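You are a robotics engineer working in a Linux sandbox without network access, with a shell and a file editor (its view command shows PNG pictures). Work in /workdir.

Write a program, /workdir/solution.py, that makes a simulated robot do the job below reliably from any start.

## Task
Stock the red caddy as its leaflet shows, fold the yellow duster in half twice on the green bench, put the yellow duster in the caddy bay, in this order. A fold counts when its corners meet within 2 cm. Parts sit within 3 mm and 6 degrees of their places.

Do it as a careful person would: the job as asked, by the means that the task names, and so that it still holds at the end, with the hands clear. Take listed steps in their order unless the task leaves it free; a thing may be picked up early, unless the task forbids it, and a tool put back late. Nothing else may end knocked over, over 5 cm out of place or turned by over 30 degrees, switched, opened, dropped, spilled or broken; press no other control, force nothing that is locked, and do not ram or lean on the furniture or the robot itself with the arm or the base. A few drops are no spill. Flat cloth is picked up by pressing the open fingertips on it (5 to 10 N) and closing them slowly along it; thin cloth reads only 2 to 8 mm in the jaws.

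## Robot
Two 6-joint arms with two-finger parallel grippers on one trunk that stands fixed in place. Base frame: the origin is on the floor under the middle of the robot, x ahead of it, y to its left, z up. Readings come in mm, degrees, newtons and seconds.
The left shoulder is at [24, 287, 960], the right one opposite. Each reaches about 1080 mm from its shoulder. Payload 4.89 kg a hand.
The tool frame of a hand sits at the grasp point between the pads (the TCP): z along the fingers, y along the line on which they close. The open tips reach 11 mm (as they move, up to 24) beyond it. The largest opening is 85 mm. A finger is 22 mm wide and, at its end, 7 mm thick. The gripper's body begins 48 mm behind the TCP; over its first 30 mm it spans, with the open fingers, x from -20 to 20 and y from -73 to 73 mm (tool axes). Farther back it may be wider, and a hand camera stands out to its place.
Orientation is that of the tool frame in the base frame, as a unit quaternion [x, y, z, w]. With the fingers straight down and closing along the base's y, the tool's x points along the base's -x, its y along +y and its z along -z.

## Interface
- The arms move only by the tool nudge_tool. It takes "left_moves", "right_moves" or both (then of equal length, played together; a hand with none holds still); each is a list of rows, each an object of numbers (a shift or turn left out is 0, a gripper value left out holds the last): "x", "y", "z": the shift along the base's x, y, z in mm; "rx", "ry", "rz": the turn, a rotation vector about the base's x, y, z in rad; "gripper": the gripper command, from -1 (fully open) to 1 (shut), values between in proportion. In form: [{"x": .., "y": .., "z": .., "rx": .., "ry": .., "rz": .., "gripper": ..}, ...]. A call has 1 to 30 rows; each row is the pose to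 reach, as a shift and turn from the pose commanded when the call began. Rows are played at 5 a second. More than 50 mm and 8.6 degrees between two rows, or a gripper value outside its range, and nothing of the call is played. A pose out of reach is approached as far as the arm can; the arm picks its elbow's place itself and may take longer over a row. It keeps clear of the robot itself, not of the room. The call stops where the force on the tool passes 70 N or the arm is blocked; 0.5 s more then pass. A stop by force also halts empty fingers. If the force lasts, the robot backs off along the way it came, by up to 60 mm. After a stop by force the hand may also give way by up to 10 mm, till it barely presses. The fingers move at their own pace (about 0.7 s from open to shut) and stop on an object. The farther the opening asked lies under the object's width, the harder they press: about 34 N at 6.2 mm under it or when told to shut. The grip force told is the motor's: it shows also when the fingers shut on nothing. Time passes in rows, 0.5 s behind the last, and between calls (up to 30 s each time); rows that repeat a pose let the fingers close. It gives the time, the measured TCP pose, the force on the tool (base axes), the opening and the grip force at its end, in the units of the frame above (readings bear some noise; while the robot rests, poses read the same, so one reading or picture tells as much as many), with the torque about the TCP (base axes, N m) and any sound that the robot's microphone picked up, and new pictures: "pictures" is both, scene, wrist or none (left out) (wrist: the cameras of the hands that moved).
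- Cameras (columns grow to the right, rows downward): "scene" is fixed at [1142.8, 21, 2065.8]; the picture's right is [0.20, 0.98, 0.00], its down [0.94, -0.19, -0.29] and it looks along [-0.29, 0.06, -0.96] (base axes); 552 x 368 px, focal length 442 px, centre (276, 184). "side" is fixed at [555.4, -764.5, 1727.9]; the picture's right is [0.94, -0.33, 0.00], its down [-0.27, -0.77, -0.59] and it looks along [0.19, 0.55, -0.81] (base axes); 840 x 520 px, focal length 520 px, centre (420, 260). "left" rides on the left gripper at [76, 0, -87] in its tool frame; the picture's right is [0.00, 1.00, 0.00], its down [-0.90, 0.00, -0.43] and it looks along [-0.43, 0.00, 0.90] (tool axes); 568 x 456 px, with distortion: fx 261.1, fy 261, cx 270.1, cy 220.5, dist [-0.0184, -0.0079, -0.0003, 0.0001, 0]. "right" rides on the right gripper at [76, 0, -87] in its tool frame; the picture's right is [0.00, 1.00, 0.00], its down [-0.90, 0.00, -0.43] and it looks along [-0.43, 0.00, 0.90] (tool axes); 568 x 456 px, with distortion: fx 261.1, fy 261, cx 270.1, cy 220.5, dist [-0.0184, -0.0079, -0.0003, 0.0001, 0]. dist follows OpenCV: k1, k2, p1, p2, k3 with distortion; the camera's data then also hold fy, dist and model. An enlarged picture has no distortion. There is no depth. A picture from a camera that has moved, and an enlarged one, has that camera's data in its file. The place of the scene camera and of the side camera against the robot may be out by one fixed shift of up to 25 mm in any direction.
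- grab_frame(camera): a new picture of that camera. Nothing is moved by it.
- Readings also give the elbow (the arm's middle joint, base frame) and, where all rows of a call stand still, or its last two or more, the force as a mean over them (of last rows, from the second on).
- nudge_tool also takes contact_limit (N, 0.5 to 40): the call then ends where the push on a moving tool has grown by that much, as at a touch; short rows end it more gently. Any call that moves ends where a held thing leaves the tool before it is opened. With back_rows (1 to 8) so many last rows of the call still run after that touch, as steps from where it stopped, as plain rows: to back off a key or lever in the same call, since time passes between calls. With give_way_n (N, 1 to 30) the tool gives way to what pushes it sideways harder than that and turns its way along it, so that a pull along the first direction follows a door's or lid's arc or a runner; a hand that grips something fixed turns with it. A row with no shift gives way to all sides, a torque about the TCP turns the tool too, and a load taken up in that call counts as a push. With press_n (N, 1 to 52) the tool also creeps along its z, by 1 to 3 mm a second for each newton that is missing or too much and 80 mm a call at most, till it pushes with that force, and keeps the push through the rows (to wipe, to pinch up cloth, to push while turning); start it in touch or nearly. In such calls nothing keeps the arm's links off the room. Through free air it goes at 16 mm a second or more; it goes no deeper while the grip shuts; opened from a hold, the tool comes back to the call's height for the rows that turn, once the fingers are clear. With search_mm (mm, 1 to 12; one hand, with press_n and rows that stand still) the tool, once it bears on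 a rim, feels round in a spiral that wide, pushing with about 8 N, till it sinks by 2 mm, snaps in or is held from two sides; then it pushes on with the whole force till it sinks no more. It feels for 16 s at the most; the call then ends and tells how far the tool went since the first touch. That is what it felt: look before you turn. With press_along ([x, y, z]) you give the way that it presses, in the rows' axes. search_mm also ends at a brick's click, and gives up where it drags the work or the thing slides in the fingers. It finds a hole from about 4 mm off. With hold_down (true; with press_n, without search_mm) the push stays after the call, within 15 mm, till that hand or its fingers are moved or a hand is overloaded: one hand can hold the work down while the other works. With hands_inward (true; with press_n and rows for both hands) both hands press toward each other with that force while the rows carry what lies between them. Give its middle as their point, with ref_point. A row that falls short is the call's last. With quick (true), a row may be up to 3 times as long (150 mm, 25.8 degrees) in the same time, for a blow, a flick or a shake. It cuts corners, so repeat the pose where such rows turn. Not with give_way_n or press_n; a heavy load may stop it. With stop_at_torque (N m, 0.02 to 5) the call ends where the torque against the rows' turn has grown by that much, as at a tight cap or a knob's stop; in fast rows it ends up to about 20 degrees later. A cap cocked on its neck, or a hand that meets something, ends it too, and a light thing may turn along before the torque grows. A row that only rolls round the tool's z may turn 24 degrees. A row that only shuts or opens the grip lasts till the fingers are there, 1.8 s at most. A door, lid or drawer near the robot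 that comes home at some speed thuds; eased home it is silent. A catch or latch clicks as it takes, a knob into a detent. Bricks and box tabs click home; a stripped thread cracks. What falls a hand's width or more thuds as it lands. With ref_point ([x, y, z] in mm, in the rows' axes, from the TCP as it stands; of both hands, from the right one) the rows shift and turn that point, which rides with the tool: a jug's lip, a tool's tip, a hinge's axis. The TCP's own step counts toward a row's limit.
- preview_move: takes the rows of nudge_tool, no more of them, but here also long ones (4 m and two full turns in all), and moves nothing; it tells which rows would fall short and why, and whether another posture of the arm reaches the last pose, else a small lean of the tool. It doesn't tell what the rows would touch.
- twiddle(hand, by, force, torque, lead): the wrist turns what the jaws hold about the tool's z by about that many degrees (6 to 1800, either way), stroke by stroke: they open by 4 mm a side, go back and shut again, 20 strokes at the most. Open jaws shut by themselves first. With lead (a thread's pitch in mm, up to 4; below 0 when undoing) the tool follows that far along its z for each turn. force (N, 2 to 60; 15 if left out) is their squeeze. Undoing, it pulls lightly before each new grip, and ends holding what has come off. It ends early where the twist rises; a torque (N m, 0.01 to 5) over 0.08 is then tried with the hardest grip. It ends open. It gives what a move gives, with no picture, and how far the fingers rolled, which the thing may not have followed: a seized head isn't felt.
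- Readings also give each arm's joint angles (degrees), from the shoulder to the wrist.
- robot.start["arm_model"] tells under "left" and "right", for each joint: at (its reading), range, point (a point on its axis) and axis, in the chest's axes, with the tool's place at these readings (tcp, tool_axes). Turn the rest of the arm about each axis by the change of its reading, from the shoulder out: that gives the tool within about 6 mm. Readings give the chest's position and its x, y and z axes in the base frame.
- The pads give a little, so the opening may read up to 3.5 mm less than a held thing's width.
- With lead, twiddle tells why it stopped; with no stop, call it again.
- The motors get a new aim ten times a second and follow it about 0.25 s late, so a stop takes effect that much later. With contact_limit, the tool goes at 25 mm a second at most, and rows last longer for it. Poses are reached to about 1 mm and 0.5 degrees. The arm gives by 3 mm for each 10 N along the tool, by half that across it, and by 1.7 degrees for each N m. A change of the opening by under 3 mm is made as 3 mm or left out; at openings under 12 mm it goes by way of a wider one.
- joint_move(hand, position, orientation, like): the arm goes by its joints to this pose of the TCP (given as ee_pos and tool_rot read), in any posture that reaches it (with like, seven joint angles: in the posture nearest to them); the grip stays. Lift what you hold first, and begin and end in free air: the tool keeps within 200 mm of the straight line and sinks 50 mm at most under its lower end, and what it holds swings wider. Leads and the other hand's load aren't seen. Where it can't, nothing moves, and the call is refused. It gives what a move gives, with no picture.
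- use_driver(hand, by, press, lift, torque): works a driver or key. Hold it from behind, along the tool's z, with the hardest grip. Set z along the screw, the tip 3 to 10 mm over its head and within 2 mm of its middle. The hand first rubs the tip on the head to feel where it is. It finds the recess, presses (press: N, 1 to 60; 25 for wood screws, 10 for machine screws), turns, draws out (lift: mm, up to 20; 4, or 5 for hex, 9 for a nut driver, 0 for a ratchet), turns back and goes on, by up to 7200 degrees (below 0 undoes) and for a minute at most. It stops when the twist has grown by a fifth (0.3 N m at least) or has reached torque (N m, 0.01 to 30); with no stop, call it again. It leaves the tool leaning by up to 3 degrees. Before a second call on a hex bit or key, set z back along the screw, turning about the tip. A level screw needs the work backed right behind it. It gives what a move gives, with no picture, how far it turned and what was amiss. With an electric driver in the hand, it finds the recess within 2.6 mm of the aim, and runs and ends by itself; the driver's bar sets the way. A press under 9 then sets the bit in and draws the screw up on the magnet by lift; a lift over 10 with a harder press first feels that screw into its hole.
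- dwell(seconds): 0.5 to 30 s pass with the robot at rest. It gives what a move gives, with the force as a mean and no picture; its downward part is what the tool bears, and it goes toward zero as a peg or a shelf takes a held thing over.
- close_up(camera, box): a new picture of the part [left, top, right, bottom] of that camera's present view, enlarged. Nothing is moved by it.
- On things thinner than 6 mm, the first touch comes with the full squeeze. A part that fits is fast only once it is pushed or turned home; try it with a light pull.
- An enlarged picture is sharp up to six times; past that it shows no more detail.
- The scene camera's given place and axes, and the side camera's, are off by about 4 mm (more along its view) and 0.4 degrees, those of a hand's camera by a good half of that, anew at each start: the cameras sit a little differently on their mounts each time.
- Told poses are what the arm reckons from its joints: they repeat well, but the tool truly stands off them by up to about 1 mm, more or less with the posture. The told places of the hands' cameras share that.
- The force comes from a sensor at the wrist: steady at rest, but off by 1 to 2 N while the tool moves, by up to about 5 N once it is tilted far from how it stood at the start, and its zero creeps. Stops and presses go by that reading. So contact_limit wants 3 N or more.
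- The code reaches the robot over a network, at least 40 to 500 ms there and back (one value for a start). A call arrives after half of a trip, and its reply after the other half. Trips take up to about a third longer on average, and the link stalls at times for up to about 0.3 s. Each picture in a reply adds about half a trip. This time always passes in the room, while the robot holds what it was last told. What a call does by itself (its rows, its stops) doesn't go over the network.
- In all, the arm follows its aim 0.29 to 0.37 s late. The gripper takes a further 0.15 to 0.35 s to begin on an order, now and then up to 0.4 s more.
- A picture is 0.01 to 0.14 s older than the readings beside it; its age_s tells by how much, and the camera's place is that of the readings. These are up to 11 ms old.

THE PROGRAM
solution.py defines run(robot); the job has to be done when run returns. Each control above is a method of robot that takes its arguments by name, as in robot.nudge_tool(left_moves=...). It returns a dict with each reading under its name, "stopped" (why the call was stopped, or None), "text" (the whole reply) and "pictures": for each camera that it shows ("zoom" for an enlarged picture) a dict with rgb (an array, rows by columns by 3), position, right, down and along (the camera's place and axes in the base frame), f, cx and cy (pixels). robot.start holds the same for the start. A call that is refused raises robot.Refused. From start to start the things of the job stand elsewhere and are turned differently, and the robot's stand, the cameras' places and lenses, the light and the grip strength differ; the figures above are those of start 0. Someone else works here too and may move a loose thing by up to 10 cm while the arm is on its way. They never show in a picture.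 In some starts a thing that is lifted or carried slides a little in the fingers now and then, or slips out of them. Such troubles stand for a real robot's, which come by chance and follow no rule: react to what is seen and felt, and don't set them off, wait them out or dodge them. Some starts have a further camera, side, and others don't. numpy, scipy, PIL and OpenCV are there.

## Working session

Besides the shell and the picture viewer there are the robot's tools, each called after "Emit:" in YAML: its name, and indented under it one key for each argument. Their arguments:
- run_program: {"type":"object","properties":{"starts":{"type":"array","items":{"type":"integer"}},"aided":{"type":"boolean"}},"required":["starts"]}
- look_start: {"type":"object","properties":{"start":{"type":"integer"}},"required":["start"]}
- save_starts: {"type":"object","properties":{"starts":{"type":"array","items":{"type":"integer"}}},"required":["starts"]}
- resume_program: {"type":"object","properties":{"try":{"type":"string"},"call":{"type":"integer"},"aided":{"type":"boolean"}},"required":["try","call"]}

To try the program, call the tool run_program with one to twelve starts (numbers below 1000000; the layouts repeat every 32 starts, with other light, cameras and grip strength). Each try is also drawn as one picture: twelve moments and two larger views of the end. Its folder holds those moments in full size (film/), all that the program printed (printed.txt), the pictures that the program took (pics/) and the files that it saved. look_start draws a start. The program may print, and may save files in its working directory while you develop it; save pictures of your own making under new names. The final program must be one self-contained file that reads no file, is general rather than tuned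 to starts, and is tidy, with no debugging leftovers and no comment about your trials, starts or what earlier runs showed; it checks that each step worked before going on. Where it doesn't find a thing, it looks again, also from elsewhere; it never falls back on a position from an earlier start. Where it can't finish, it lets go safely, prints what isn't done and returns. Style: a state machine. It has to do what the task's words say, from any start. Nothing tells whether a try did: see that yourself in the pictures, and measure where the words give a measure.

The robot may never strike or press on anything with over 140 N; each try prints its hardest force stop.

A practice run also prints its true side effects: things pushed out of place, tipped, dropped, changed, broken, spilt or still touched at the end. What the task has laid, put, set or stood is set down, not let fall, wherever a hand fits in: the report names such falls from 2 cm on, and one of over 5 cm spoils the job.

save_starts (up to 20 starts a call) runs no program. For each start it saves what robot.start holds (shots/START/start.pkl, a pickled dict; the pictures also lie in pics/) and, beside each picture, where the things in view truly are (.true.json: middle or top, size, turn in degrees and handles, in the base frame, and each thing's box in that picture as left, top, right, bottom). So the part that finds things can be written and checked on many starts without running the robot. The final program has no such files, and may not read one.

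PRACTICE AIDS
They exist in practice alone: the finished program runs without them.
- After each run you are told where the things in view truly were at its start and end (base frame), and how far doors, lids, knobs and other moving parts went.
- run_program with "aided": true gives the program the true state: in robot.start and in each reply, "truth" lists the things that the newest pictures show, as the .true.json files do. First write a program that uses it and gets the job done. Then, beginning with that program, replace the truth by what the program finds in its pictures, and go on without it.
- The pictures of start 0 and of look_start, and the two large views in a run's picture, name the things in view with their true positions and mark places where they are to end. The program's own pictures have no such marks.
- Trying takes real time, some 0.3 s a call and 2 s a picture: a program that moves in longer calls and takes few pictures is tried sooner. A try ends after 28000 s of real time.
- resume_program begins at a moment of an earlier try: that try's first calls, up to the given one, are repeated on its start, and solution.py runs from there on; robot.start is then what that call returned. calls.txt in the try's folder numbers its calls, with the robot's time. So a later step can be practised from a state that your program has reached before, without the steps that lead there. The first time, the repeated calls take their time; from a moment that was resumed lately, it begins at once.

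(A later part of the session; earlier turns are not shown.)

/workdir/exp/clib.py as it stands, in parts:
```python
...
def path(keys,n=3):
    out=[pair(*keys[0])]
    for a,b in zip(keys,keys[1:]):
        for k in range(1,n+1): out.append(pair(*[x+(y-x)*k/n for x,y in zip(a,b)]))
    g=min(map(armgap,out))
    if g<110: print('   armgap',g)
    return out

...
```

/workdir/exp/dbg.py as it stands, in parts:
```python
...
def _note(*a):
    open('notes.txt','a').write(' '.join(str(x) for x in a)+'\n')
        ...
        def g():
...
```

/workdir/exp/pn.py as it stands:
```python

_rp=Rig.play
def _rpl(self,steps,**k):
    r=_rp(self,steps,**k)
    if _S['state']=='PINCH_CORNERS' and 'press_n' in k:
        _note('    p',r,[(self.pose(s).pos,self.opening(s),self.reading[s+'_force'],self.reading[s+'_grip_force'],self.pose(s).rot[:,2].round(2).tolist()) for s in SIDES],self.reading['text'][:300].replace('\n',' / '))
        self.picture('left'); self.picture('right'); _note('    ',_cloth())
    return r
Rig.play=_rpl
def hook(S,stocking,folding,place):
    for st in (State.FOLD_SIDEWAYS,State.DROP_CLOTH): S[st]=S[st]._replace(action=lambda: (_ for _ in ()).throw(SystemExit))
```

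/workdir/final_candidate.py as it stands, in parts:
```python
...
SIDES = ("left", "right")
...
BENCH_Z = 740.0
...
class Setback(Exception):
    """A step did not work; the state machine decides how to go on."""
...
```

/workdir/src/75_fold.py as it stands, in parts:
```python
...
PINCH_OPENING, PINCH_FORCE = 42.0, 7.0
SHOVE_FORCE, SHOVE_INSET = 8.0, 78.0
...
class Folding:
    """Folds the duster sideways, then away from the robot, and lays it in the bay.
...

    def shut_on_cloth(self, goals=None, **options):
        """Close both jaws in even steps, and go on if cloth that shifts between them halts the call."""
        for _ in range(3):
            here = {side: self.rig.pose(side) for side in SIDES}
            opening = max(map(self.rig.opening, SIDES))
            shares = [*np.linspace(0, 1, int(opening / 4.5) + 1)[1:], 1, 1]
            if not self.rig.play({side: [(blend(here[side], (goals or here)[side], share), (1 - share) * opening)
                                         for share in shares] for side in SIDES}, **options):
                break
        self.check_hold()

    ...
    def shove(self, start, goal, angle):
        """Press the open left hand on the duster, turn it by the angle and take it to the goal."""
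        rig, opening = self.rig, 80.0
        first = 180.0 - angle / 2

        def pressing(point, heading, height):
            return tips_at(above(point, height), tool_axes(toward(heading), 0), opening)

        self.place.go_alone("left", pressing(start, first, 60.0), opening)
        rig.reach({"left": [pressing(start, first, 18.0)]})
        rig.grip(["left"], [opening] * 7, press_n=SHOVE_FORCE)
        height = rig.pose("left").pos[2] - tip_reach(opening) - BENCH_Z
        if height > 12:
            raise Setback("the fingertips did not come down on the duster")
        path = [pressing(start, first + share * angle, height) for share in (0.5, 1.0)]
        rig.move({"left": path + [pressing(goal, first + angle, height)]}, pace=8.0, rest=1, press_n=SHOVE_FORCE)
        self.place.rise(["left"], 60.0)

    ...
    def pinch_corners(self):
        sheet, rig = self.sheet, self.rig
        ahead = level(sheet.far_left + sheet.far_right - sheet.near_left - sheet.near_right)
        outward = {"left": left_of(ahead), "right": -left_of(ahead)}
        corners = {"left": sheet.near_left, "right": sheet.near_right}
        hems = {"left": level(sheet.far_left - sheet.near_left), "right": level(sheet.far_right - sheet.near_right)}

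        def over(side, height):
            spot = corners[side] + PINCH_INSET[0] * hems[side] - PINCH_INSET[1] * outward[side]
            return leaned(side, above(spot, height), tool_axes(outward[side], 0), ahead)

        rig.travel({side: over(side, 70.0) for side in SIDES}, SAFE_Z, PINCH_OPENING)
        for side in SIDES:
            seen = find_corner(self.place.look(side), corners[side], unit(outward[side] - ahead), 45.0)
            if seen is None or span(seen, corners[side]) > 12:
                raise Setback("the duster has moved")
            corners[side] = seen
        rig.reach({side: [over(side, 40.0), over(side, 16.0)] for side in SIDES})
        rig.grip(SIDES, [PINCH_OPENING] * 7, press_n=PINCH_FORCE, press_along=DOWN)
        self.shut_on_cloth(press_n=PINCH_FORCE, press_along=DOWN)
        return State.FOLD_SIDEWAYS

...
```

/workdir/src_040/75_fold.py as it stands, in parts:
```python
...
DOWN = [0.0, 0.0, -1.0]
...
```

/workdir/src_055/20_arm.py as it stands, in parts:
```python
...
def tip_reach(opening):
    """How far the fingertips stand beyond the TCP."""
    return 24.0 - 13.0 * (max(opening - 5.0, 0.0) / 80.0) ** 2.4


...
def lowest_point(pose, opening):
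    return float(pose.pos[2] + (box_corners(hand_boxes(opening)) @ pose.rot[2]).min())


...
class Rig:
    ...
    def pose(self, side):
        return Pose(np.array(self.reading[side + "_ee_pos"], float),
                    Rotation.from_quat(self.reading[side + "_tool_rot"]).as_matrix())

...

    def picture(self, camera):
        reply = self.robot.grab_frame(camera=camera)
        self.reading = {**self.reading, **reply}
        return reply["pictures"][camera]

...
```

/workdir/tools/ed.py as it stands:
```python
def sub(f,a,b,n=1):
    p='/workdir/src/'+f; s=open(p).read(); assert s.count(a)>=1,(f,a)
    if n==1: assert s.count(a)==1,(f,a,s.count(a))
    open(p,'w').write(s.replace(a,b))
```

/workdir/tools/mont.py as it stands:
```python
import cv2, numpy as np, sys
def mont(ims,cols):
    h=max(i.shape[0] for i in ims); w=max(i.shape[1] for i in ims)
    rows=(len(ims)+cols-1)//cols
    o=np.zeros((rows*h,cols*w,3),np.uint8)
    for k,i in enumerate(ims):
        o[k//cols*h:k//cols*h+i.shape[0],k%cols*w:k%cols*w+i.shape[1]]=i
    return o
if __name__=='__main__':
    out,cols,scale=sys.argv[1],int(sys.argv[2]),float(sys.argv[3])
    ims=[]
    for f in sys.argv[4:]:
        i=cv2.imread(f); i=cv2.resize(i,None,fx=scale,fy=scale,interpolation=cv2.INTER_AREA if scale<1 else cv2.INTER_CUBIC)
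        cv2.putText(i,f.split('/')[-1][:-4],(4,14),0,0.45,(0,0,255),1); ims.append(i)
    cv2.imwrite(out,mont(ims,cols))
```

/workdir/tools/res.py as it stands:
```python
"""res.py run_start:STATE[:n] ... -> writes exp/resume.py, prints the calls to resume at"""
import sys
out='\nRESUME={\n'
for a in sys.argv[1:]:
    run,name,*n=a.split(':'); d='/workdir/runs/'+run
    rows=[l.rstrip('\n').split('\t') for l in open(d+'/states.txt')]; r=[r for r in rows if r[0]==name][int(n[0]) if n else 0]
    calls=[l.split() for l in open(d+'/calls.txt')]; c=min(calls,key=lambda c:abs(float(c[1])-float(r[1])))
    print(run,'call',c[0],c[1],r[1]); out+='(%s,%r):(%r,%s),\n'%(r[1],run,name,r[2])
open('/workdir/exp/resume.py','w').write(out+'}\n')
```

View /tmp/m.png

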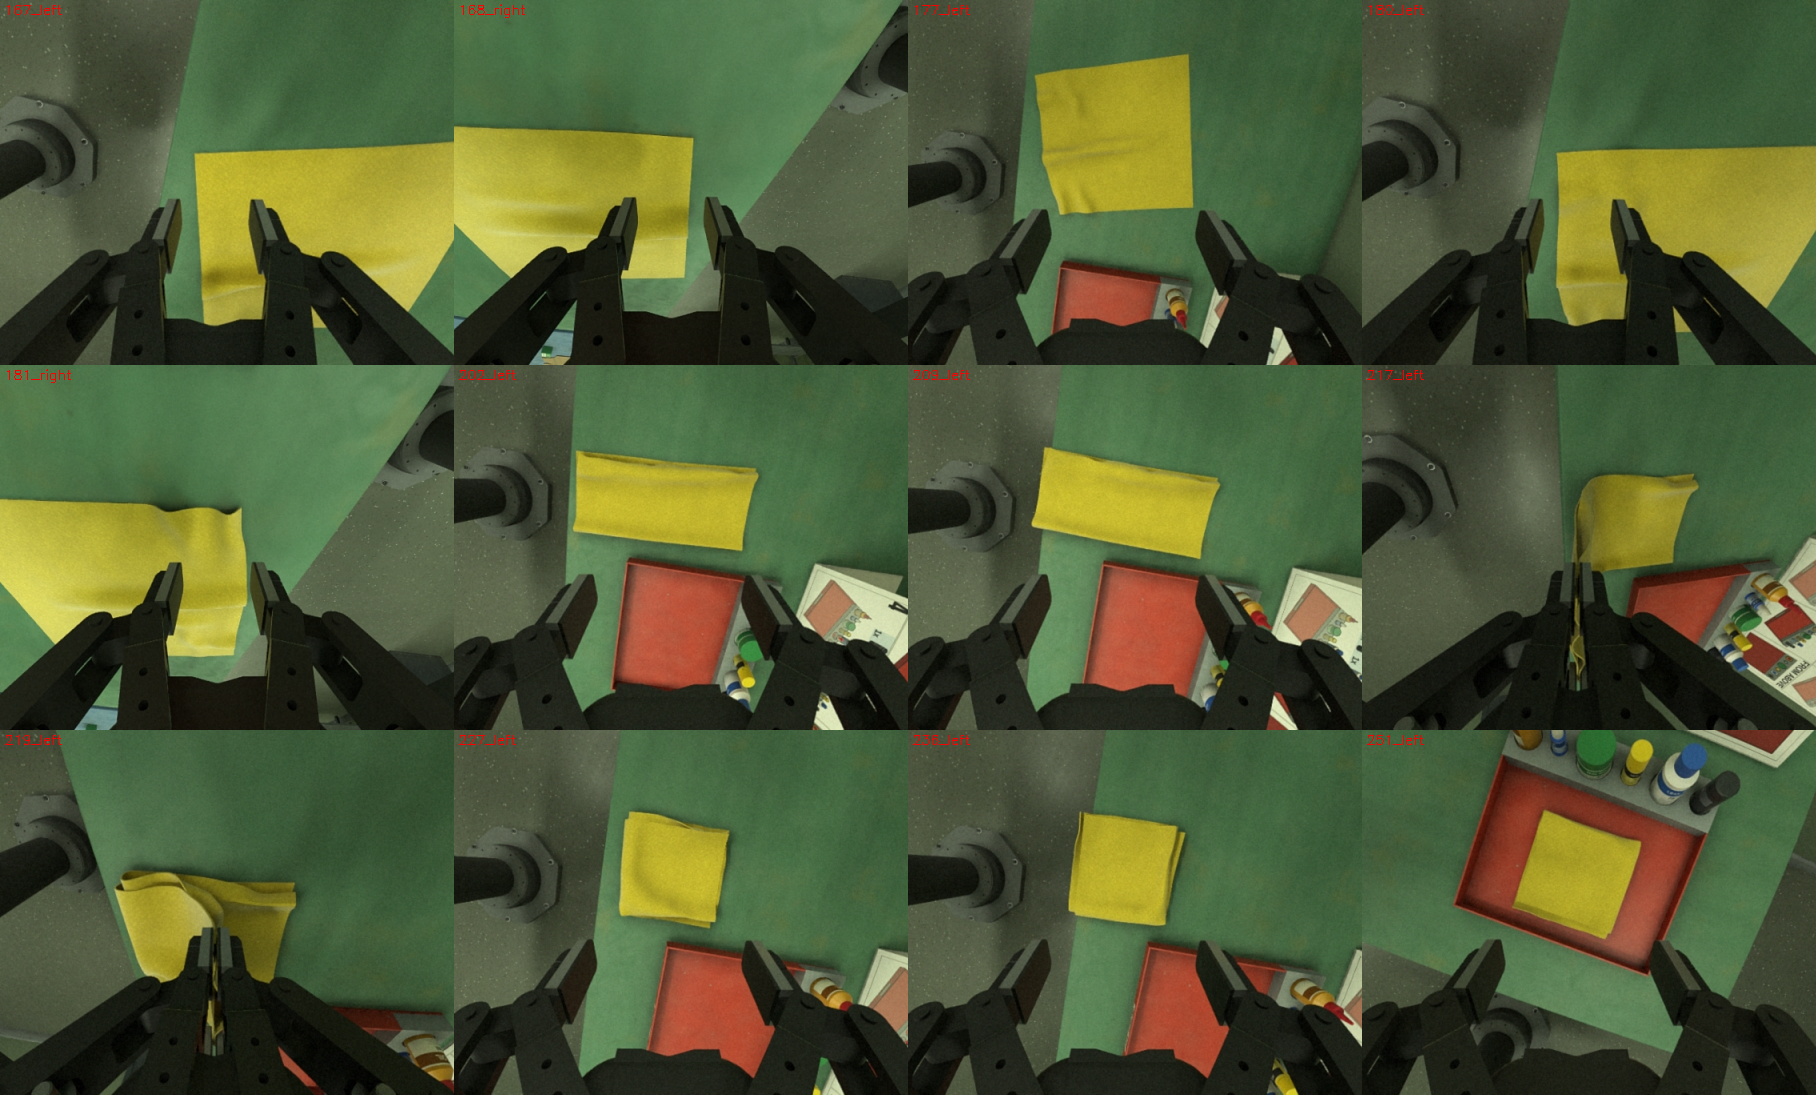

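```bash
cd /workdir && python3 - <<'E'
s=open('tools/res.py').read()
s=s.replace("import sys\n","import sys,re\n").replace("run,name,r[2])","run,name,re.sub(r\"'looks':Counter\\(\\{.*?\\}\\)\",\"'looks':Counter()\",r[2]))")
open('tools/res.py','w').write(s)
E
python3 tools/res.py 067_start59:PINCH_CORNERS && ./mk exp/resume.py exp/pn.py exp/dbg.py && python3 -c "exec(open('solution.py').read())" && echo ok
```

```text
067_start59 call 135 309.4 309.4
ok
```

Emit:
resume_program:
  try: "067_start59"
  call: 135
  aided: true

```text
start 59: the program ran to its end; ended at 334 s after 10 calls; force stops 0; side effects: duster is still touched; picture: runs/069_start59/film.png
truly, at the start (base frame, mm): oil dropper middle [796.0, -290.0, 791.0], turned 132.0 degrees; thread locker middle [704.0, -111.0, 775.0], turned -34.0 degrees; grease pot middle [715.0, 23.0, 767.0], turned -84.0 degrees; sealant stick middle [681.0, -178.0, 777.0], turned 81.0 degrees; leak tester middle [852.0, 136.0, 787.0], turned -69.0 degrees; graphite puffer middle [755.0, 95.0, 778.0], turned 126.0 degrees; yellow duster middle [848.0, 339.0, 742.0], its own corners [[669.0, 426.0, 741.0], [741.0, 177.0, 741.0], [1029.0, 236.0, 741.0], [949.0, 521.0, 741.0]], 94% lying open; green bench top [996.0, 210.0, 740.0], turned -90.0 degrees; caddy bay top [873.0, -90.0, 744.0], turned -90.0 degrees
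truly, at the end (base frame, mm): oil dropper middle [1016.0, 34.0, 795.0], turned 148.0 degrees; thread locker middle [1015.0, -11.0, 779.0], turned -137.0 degrees; grease pot middle [1015.0, -60.0, 771.0], turned -49.0 degrees; sealant stick middle [1014.0, -112.0, 781.0], turned -47.0 degrees; leak tester middle [1015.0, -163.0, 791.0], turned -53.0 degrees; graphite puffer middle [1015.0, -215.0, 782.0], turned 142.0 degrees; yellow duster middle [837.0, 335.0, 742.0], its own corners [[686.0, 431.0, 741.0], [759.0, 183.0, 742.0], [1017.0, 230.0, 741.0], [938.0, 518.0, 741.0]], 92% lying open; green bench top [996.0, 210.0, 740.0], turned -90.0 degrees; caddy bay top [873.0, -90.0, 744.0], turned -90.0 degrees; red caddy middle [906.0, -90.0, 753.0], turned -90.0 degrees
```

```bash
cd /workdir && cat runs/069_start59/notes.txt | cut -c1-700; python3 tools/mont.py /tmp/m.png 4 0.8 $(ls runs/069_start59/pics/*.png | tail -4)
```

```text
resumed (309.4, '067_start59') PINCH_CORNERS 309.4
    corner [670.8 426. ] guess [672.5 424.5] err [1.8 0. ] 669,426,1 741,177,1 1029,236,1 949,521,1 top 30 | 296 294 | 259 296 407 402 [42.5, 42.5]
    corner [743.  177.3] guess [744.  177.8] err [2.  0.3] 669,426,1 741,177,1 1029,236,1 949,521,1 top 30 | 296 294 | 259 296 407 402 [42.5, 42.5]
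    p None [(array([689.4, 418.6, 772.5]), 42.5, [0.3, 0.4, 1.0], 0.0, [0.0, 0.0, -1.0]), (array([757.9, 189.1, 764.3]), 42.9, [0.3, 0.0, 6.7], 0.6, [-0.05, 0.16, -0.99])] clock: 319.1 / left_ee_pos: [689.4, 418.6, 772.5] / left_tool_rot: [0.607, 0.795, 0.002, 0.0] / left_force: [0.3, 0.4, 1.0] / left_mean force: [0.16, 0.27, 1.08] / left_wrist_torque: [-0.01, 0.04, 0.01] / left_grip_width: 42.5 / left_grip_force: 0.0 / left_joint angles: [-12.1, 36.1, 0.0, 101.5, 137.8, 90.1, -86.8]
     669,426,1 741,177,1 1029,236,1 949,521,1 top 30 | 296 294 | 259 296 407 402
    p None [(array([690. , 418.6, 765.5]), 3.1, [-0.3, -0.3, 6.3], 4.3, [0.0, -0.0, -1.0]), (array([757.4, 189.2, 766.1]), 2.3, [0.0, 1.8, 6.1], 41.1, [-0.05, 0.17, -0.98])] clock: 333.4 / left_ee_pos: [690.0, 418.6, 765.5] / left_tool_rot: [0.607, 0.795, 0.001, 0.002] / left_force: [-0.3, -0.3, 6.3] / left_mean force: [0.11, -0.13, 6.73] / left_wrist_torque: [0.06, 0.13, 0.0] / left_grip_width: 3.1 / left_grip_force: 4.3 / left_joint angles: [-12.2, 36.8, 0.0, 101.5, 138.5, 90.0, -86.
     686,431,1 759,183,2 1017,230,1 938,518,1 top 23 | 267 262 | 259 299 387 380
 333  46s 7 PINCH_CORNERS 
```

```bash
cd /workdir && python3 - <<'E'
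import sys; sys.path.insert(0,'tools')
from ed import sub
sub('20_arm.py','''    def picture(self, camera):
''','''    def push_down(self, side):
        return self.reading[side + "_force"][2]

    def picture(self, camera):
''')
sub('75_fold.py','''    def shut_on_cloth(self, goals=None, **options):
''','''    def press_on_cloth(self, sides, opening, force):
        """Let the open fingertips down until each hand bears on the duster."""
        rig = self.rig
        for _ in range(4):
            rig.grip(sides, [opening] * 7, press_n=force, press_along=DOWN)
            if all(rig.push_down(side) > force / 2 and lowest_point(rig.pose(side), opening) < BENCH_Z + 12
                   for side in sides):
                return
        raise Setback("the fingertips did not come down on the duster")

    def shut_on_cloth(self, goals=None, **options):
''')
sub('75_fold.py','''        rig.grip(["left"], [opening] * 7, press_n=SHOVE_FORCE)
        height = rig.pose("left").pos[2] - tip_reach(opening) - BENCH_Z
        if height > 12:
            raise Setback("the fingertips did not come down on the duster")
''','''        self.press_on_cloth(["left"], opening, SHOVE_FORCE)
        height = lowest_point(rig.pose("left"), opening) - BENCH_Z
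''')
sub('75_fold.py','''        rig.grip(SIDES, [PINCH_OPENING] * 7, press_n=PINCH_FORCE, press_along=DOWN)
''','''        self.press_on_cloth(SIDES, PINCH_OPENING, PINCH_FORCE)
''')
E
cat >> exp/dbg.py <<'E'
_pc=Folding.press_on_cloth
def _pcw(self,sides,opening,force):
    rig=self.rig; g=rig.grip; L=[]
    def grip(*a,**k):
        r=g(*a,**k); L.append(' '.join('%.0fN/%.0f'%(rig.push_down(s),lowest_point(rig.pose(s),opening)-740) for s in sides)); return r
    rig.grip=grip
    try: return _pc(self,sides,opening,force)
    finally:
        del rig.grip; _note('    press',' ; '.join(L))
Folding.press_on_cloth=_pcw
E
./mk exp/resume.py exp/pn.py exp/dbg.py
```

```text
(no output)
```

Emit:
resume_program:
  try: "067_start59"
  call: 135
  aided: true

```text
start 59: the program ran to its end; ended at 328 s after 16 calls; force stops 0; side effects: duster is still touched; picture: runs/070_start59/film.png
truly, at the start (base frame, mm): oil dropper middle [796.0, -290.0, 791.0], turned 132.0 degrees; thread locker middle [704.0, -111.0, 775.0], turned -34.0 degrees; grease pot middle [715.0, 23.0, 767.0], turned -84.0 degrees; sealant stick middle [681.0, -178.0, 777.0], turned 81.0 degrees; leak tester middle [852.0, 136.0, 787.0], turned -69.0 degrees; graphite puffer middle [755.0, 95.0, 778.0], turned 126.0 degrees; yellow duster middle [848.0, 339.0, 742.0], its own corners [[669.0, 426.0, 741.0], [741.0, 177.0, 741.0], [1029.0, 236.0, 741.0], [949.0, 521.0, 741.0]], 94% lying open; green bench top [996.0, 210.0, 740.0], turned -90.0 degrees; caddy bay top [873.0, -90.0, 744.0], turned -90.0 degrees
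truly, at the end (base frame, mm): oil dropper middle [1016.0, 34.0, 795.0], turned 148.0 degrees; thread locker middle [1015.0, -11.0, 779.0], turned -137.0 degrees; grease pot middle [1015.0, -60.0, 771.0], turned -49.0 degrees; sealant stick middle [1014.0, -112.0, 781.0], turned -47.0 degrees; leak tester middle [1015.0, -163.0, 791.0], turned -53.0 degrees; graphite puffer middle [1015.0, -215.0, 782.0], turned 142.0 degrees; yellow duster middle [837.0, 336.0, 742.0], its own corners [[687.0, 431.0, 741.0], [760.0, 181.0, 741.0], [1017.0, 232.0, 741.0], [936.0, 519.0, 741.0]], 91% lying open; green bench top [996.0, 210.0, 740.0], turned -90.0 degrees; caddy bay top [873.0, -90.0, 744.0], turned -90.0 degrees; red caddy middle [906.0, -90.0, 753.0], turned -90.0 degrees
```

```bash
cd /workdir && cat runs/070_start59/notes.txt | cut -c1-220; ./mk exp/dbg.py
```

```text
resumed (309.4, '067_start59') PINCH_CORNERS 309.4
    corner [670.8 426. ] guess [672.5 424.5] err [1.8 0. ] 669,426,1 741,177,1 1029,236,1 949,521,1 top 30 | 296 294 | 259 296 407 402 [42.5, 42.5]
    corner [743.  177.3] guess [744.  177.8] err [2.  0.3] 669,426,1 741,177,1 1029,236,1 949,521,1 top 30 | 296 294 | 259 296 407 402 [42.5, 42.5]
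    p None [(array([689.2, 418.7, 771.9]), 42.5, [0.5, 0.4, 0.4], 0.0, [0.0, 0.0, -1.0]), (array([756.9, 189.3, 764.2]), 42.9, [0.4, 0.1, 7.8], 1.7, [-0.04, 0.17, -0.98])] clock: 319.1 / left_ee_pos: [689.2, 418.7, 771.9
     669,426,1 741,177,1 1029,236,1 949,521,1 top 30 | 296 294 | 259 296 407 402
    p None [(array([690.1, 419. , 762.9]), 42.9, [0.4, 0.5, 6.5], 0.3, [0.01, 0.0, -1.0]), (array([756.5, 189.2, 764.3]), 42.9, [0.3, -0.4, 7.0], 0.4, [-0.04, 0.17, -0.98])] clock: 321.4 / left_ee_pos: [690.1, 419.0, 762
     669,426,1 741,177,1 1029,236,1 949,521,1 top 30 | 296 294 | 259 296 407 402
    press 0N/10 8N/0 ; 6N/1 7N/1
    p stopped in row 8 (left hand): the held thing left the tool; the commanded pose is now the measured one [(array([689.7, 418.4, 765.8]), 5.1, [1.2, 0.2, 1.6], 0.0, [0.0, 0.01, -1.0]), (array([757.2, 189.7, 766.5]), 2
     686,431,1 759,181,2 1017,232,1 936,519,1 top 21 | 265 263 | 260 298 386 382
    stop 325.4 ['press_n', 'press_along'] row 8 (left hand): the held thing left the tool; the commanded pose is now the 
    p None [(array([690.1, 418.5, 765.4]), 2.3, [0.3, -0.1, 7.1], 41.1, [0.01, 0.01, -1.0]), (array([757.4, 189.8, 766.1]), 2.3, [-1.2, -0.8, 8.5], 40.7, [-0.04, 0.17, -0.98])] clock: 327.6 / left_ee_pos: [690.1, 418.5, 
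     687,431,1 760,181,1 1017,232,1 936,519,1 top 21 | 264 262 | 260 298 385 381
 328  40s 11 PINCH_CORNERS 
```

```bash
cd /workdir; ls; cat mk; wc -l src/*.py; ls runs | tail -20
```

```text
exp
final_candidate.py
mk
pics
runs
shots
solution.py
src
src_040
src_050
src_055
start0
tools
#!/bin/bash
cd /workdir; cat src/[1-8]*.py "$@" > solution.py
  203 src/10_base.py
  257 src/20_arm.py
  176 src/30_plan.py
  224 src/40_view.py
  184 src/45_bottles.py
   77 src/50_cloth.py
   55 src/60_place.py
   27 src/65_states.py
  315 src/70_stock.py
  302 src/75_fold.py
   64 src/80_job.py
 1884 total
060_start115
061_start22
061_start23
061_start24
061_start25
061_start26
061_start27
061_start28
061_start29
061_start30
061_start31
067_start1065
067_start147
067_start25
067_start27
067_start59
067_start61
068_start59
069_start59
070_start59
```

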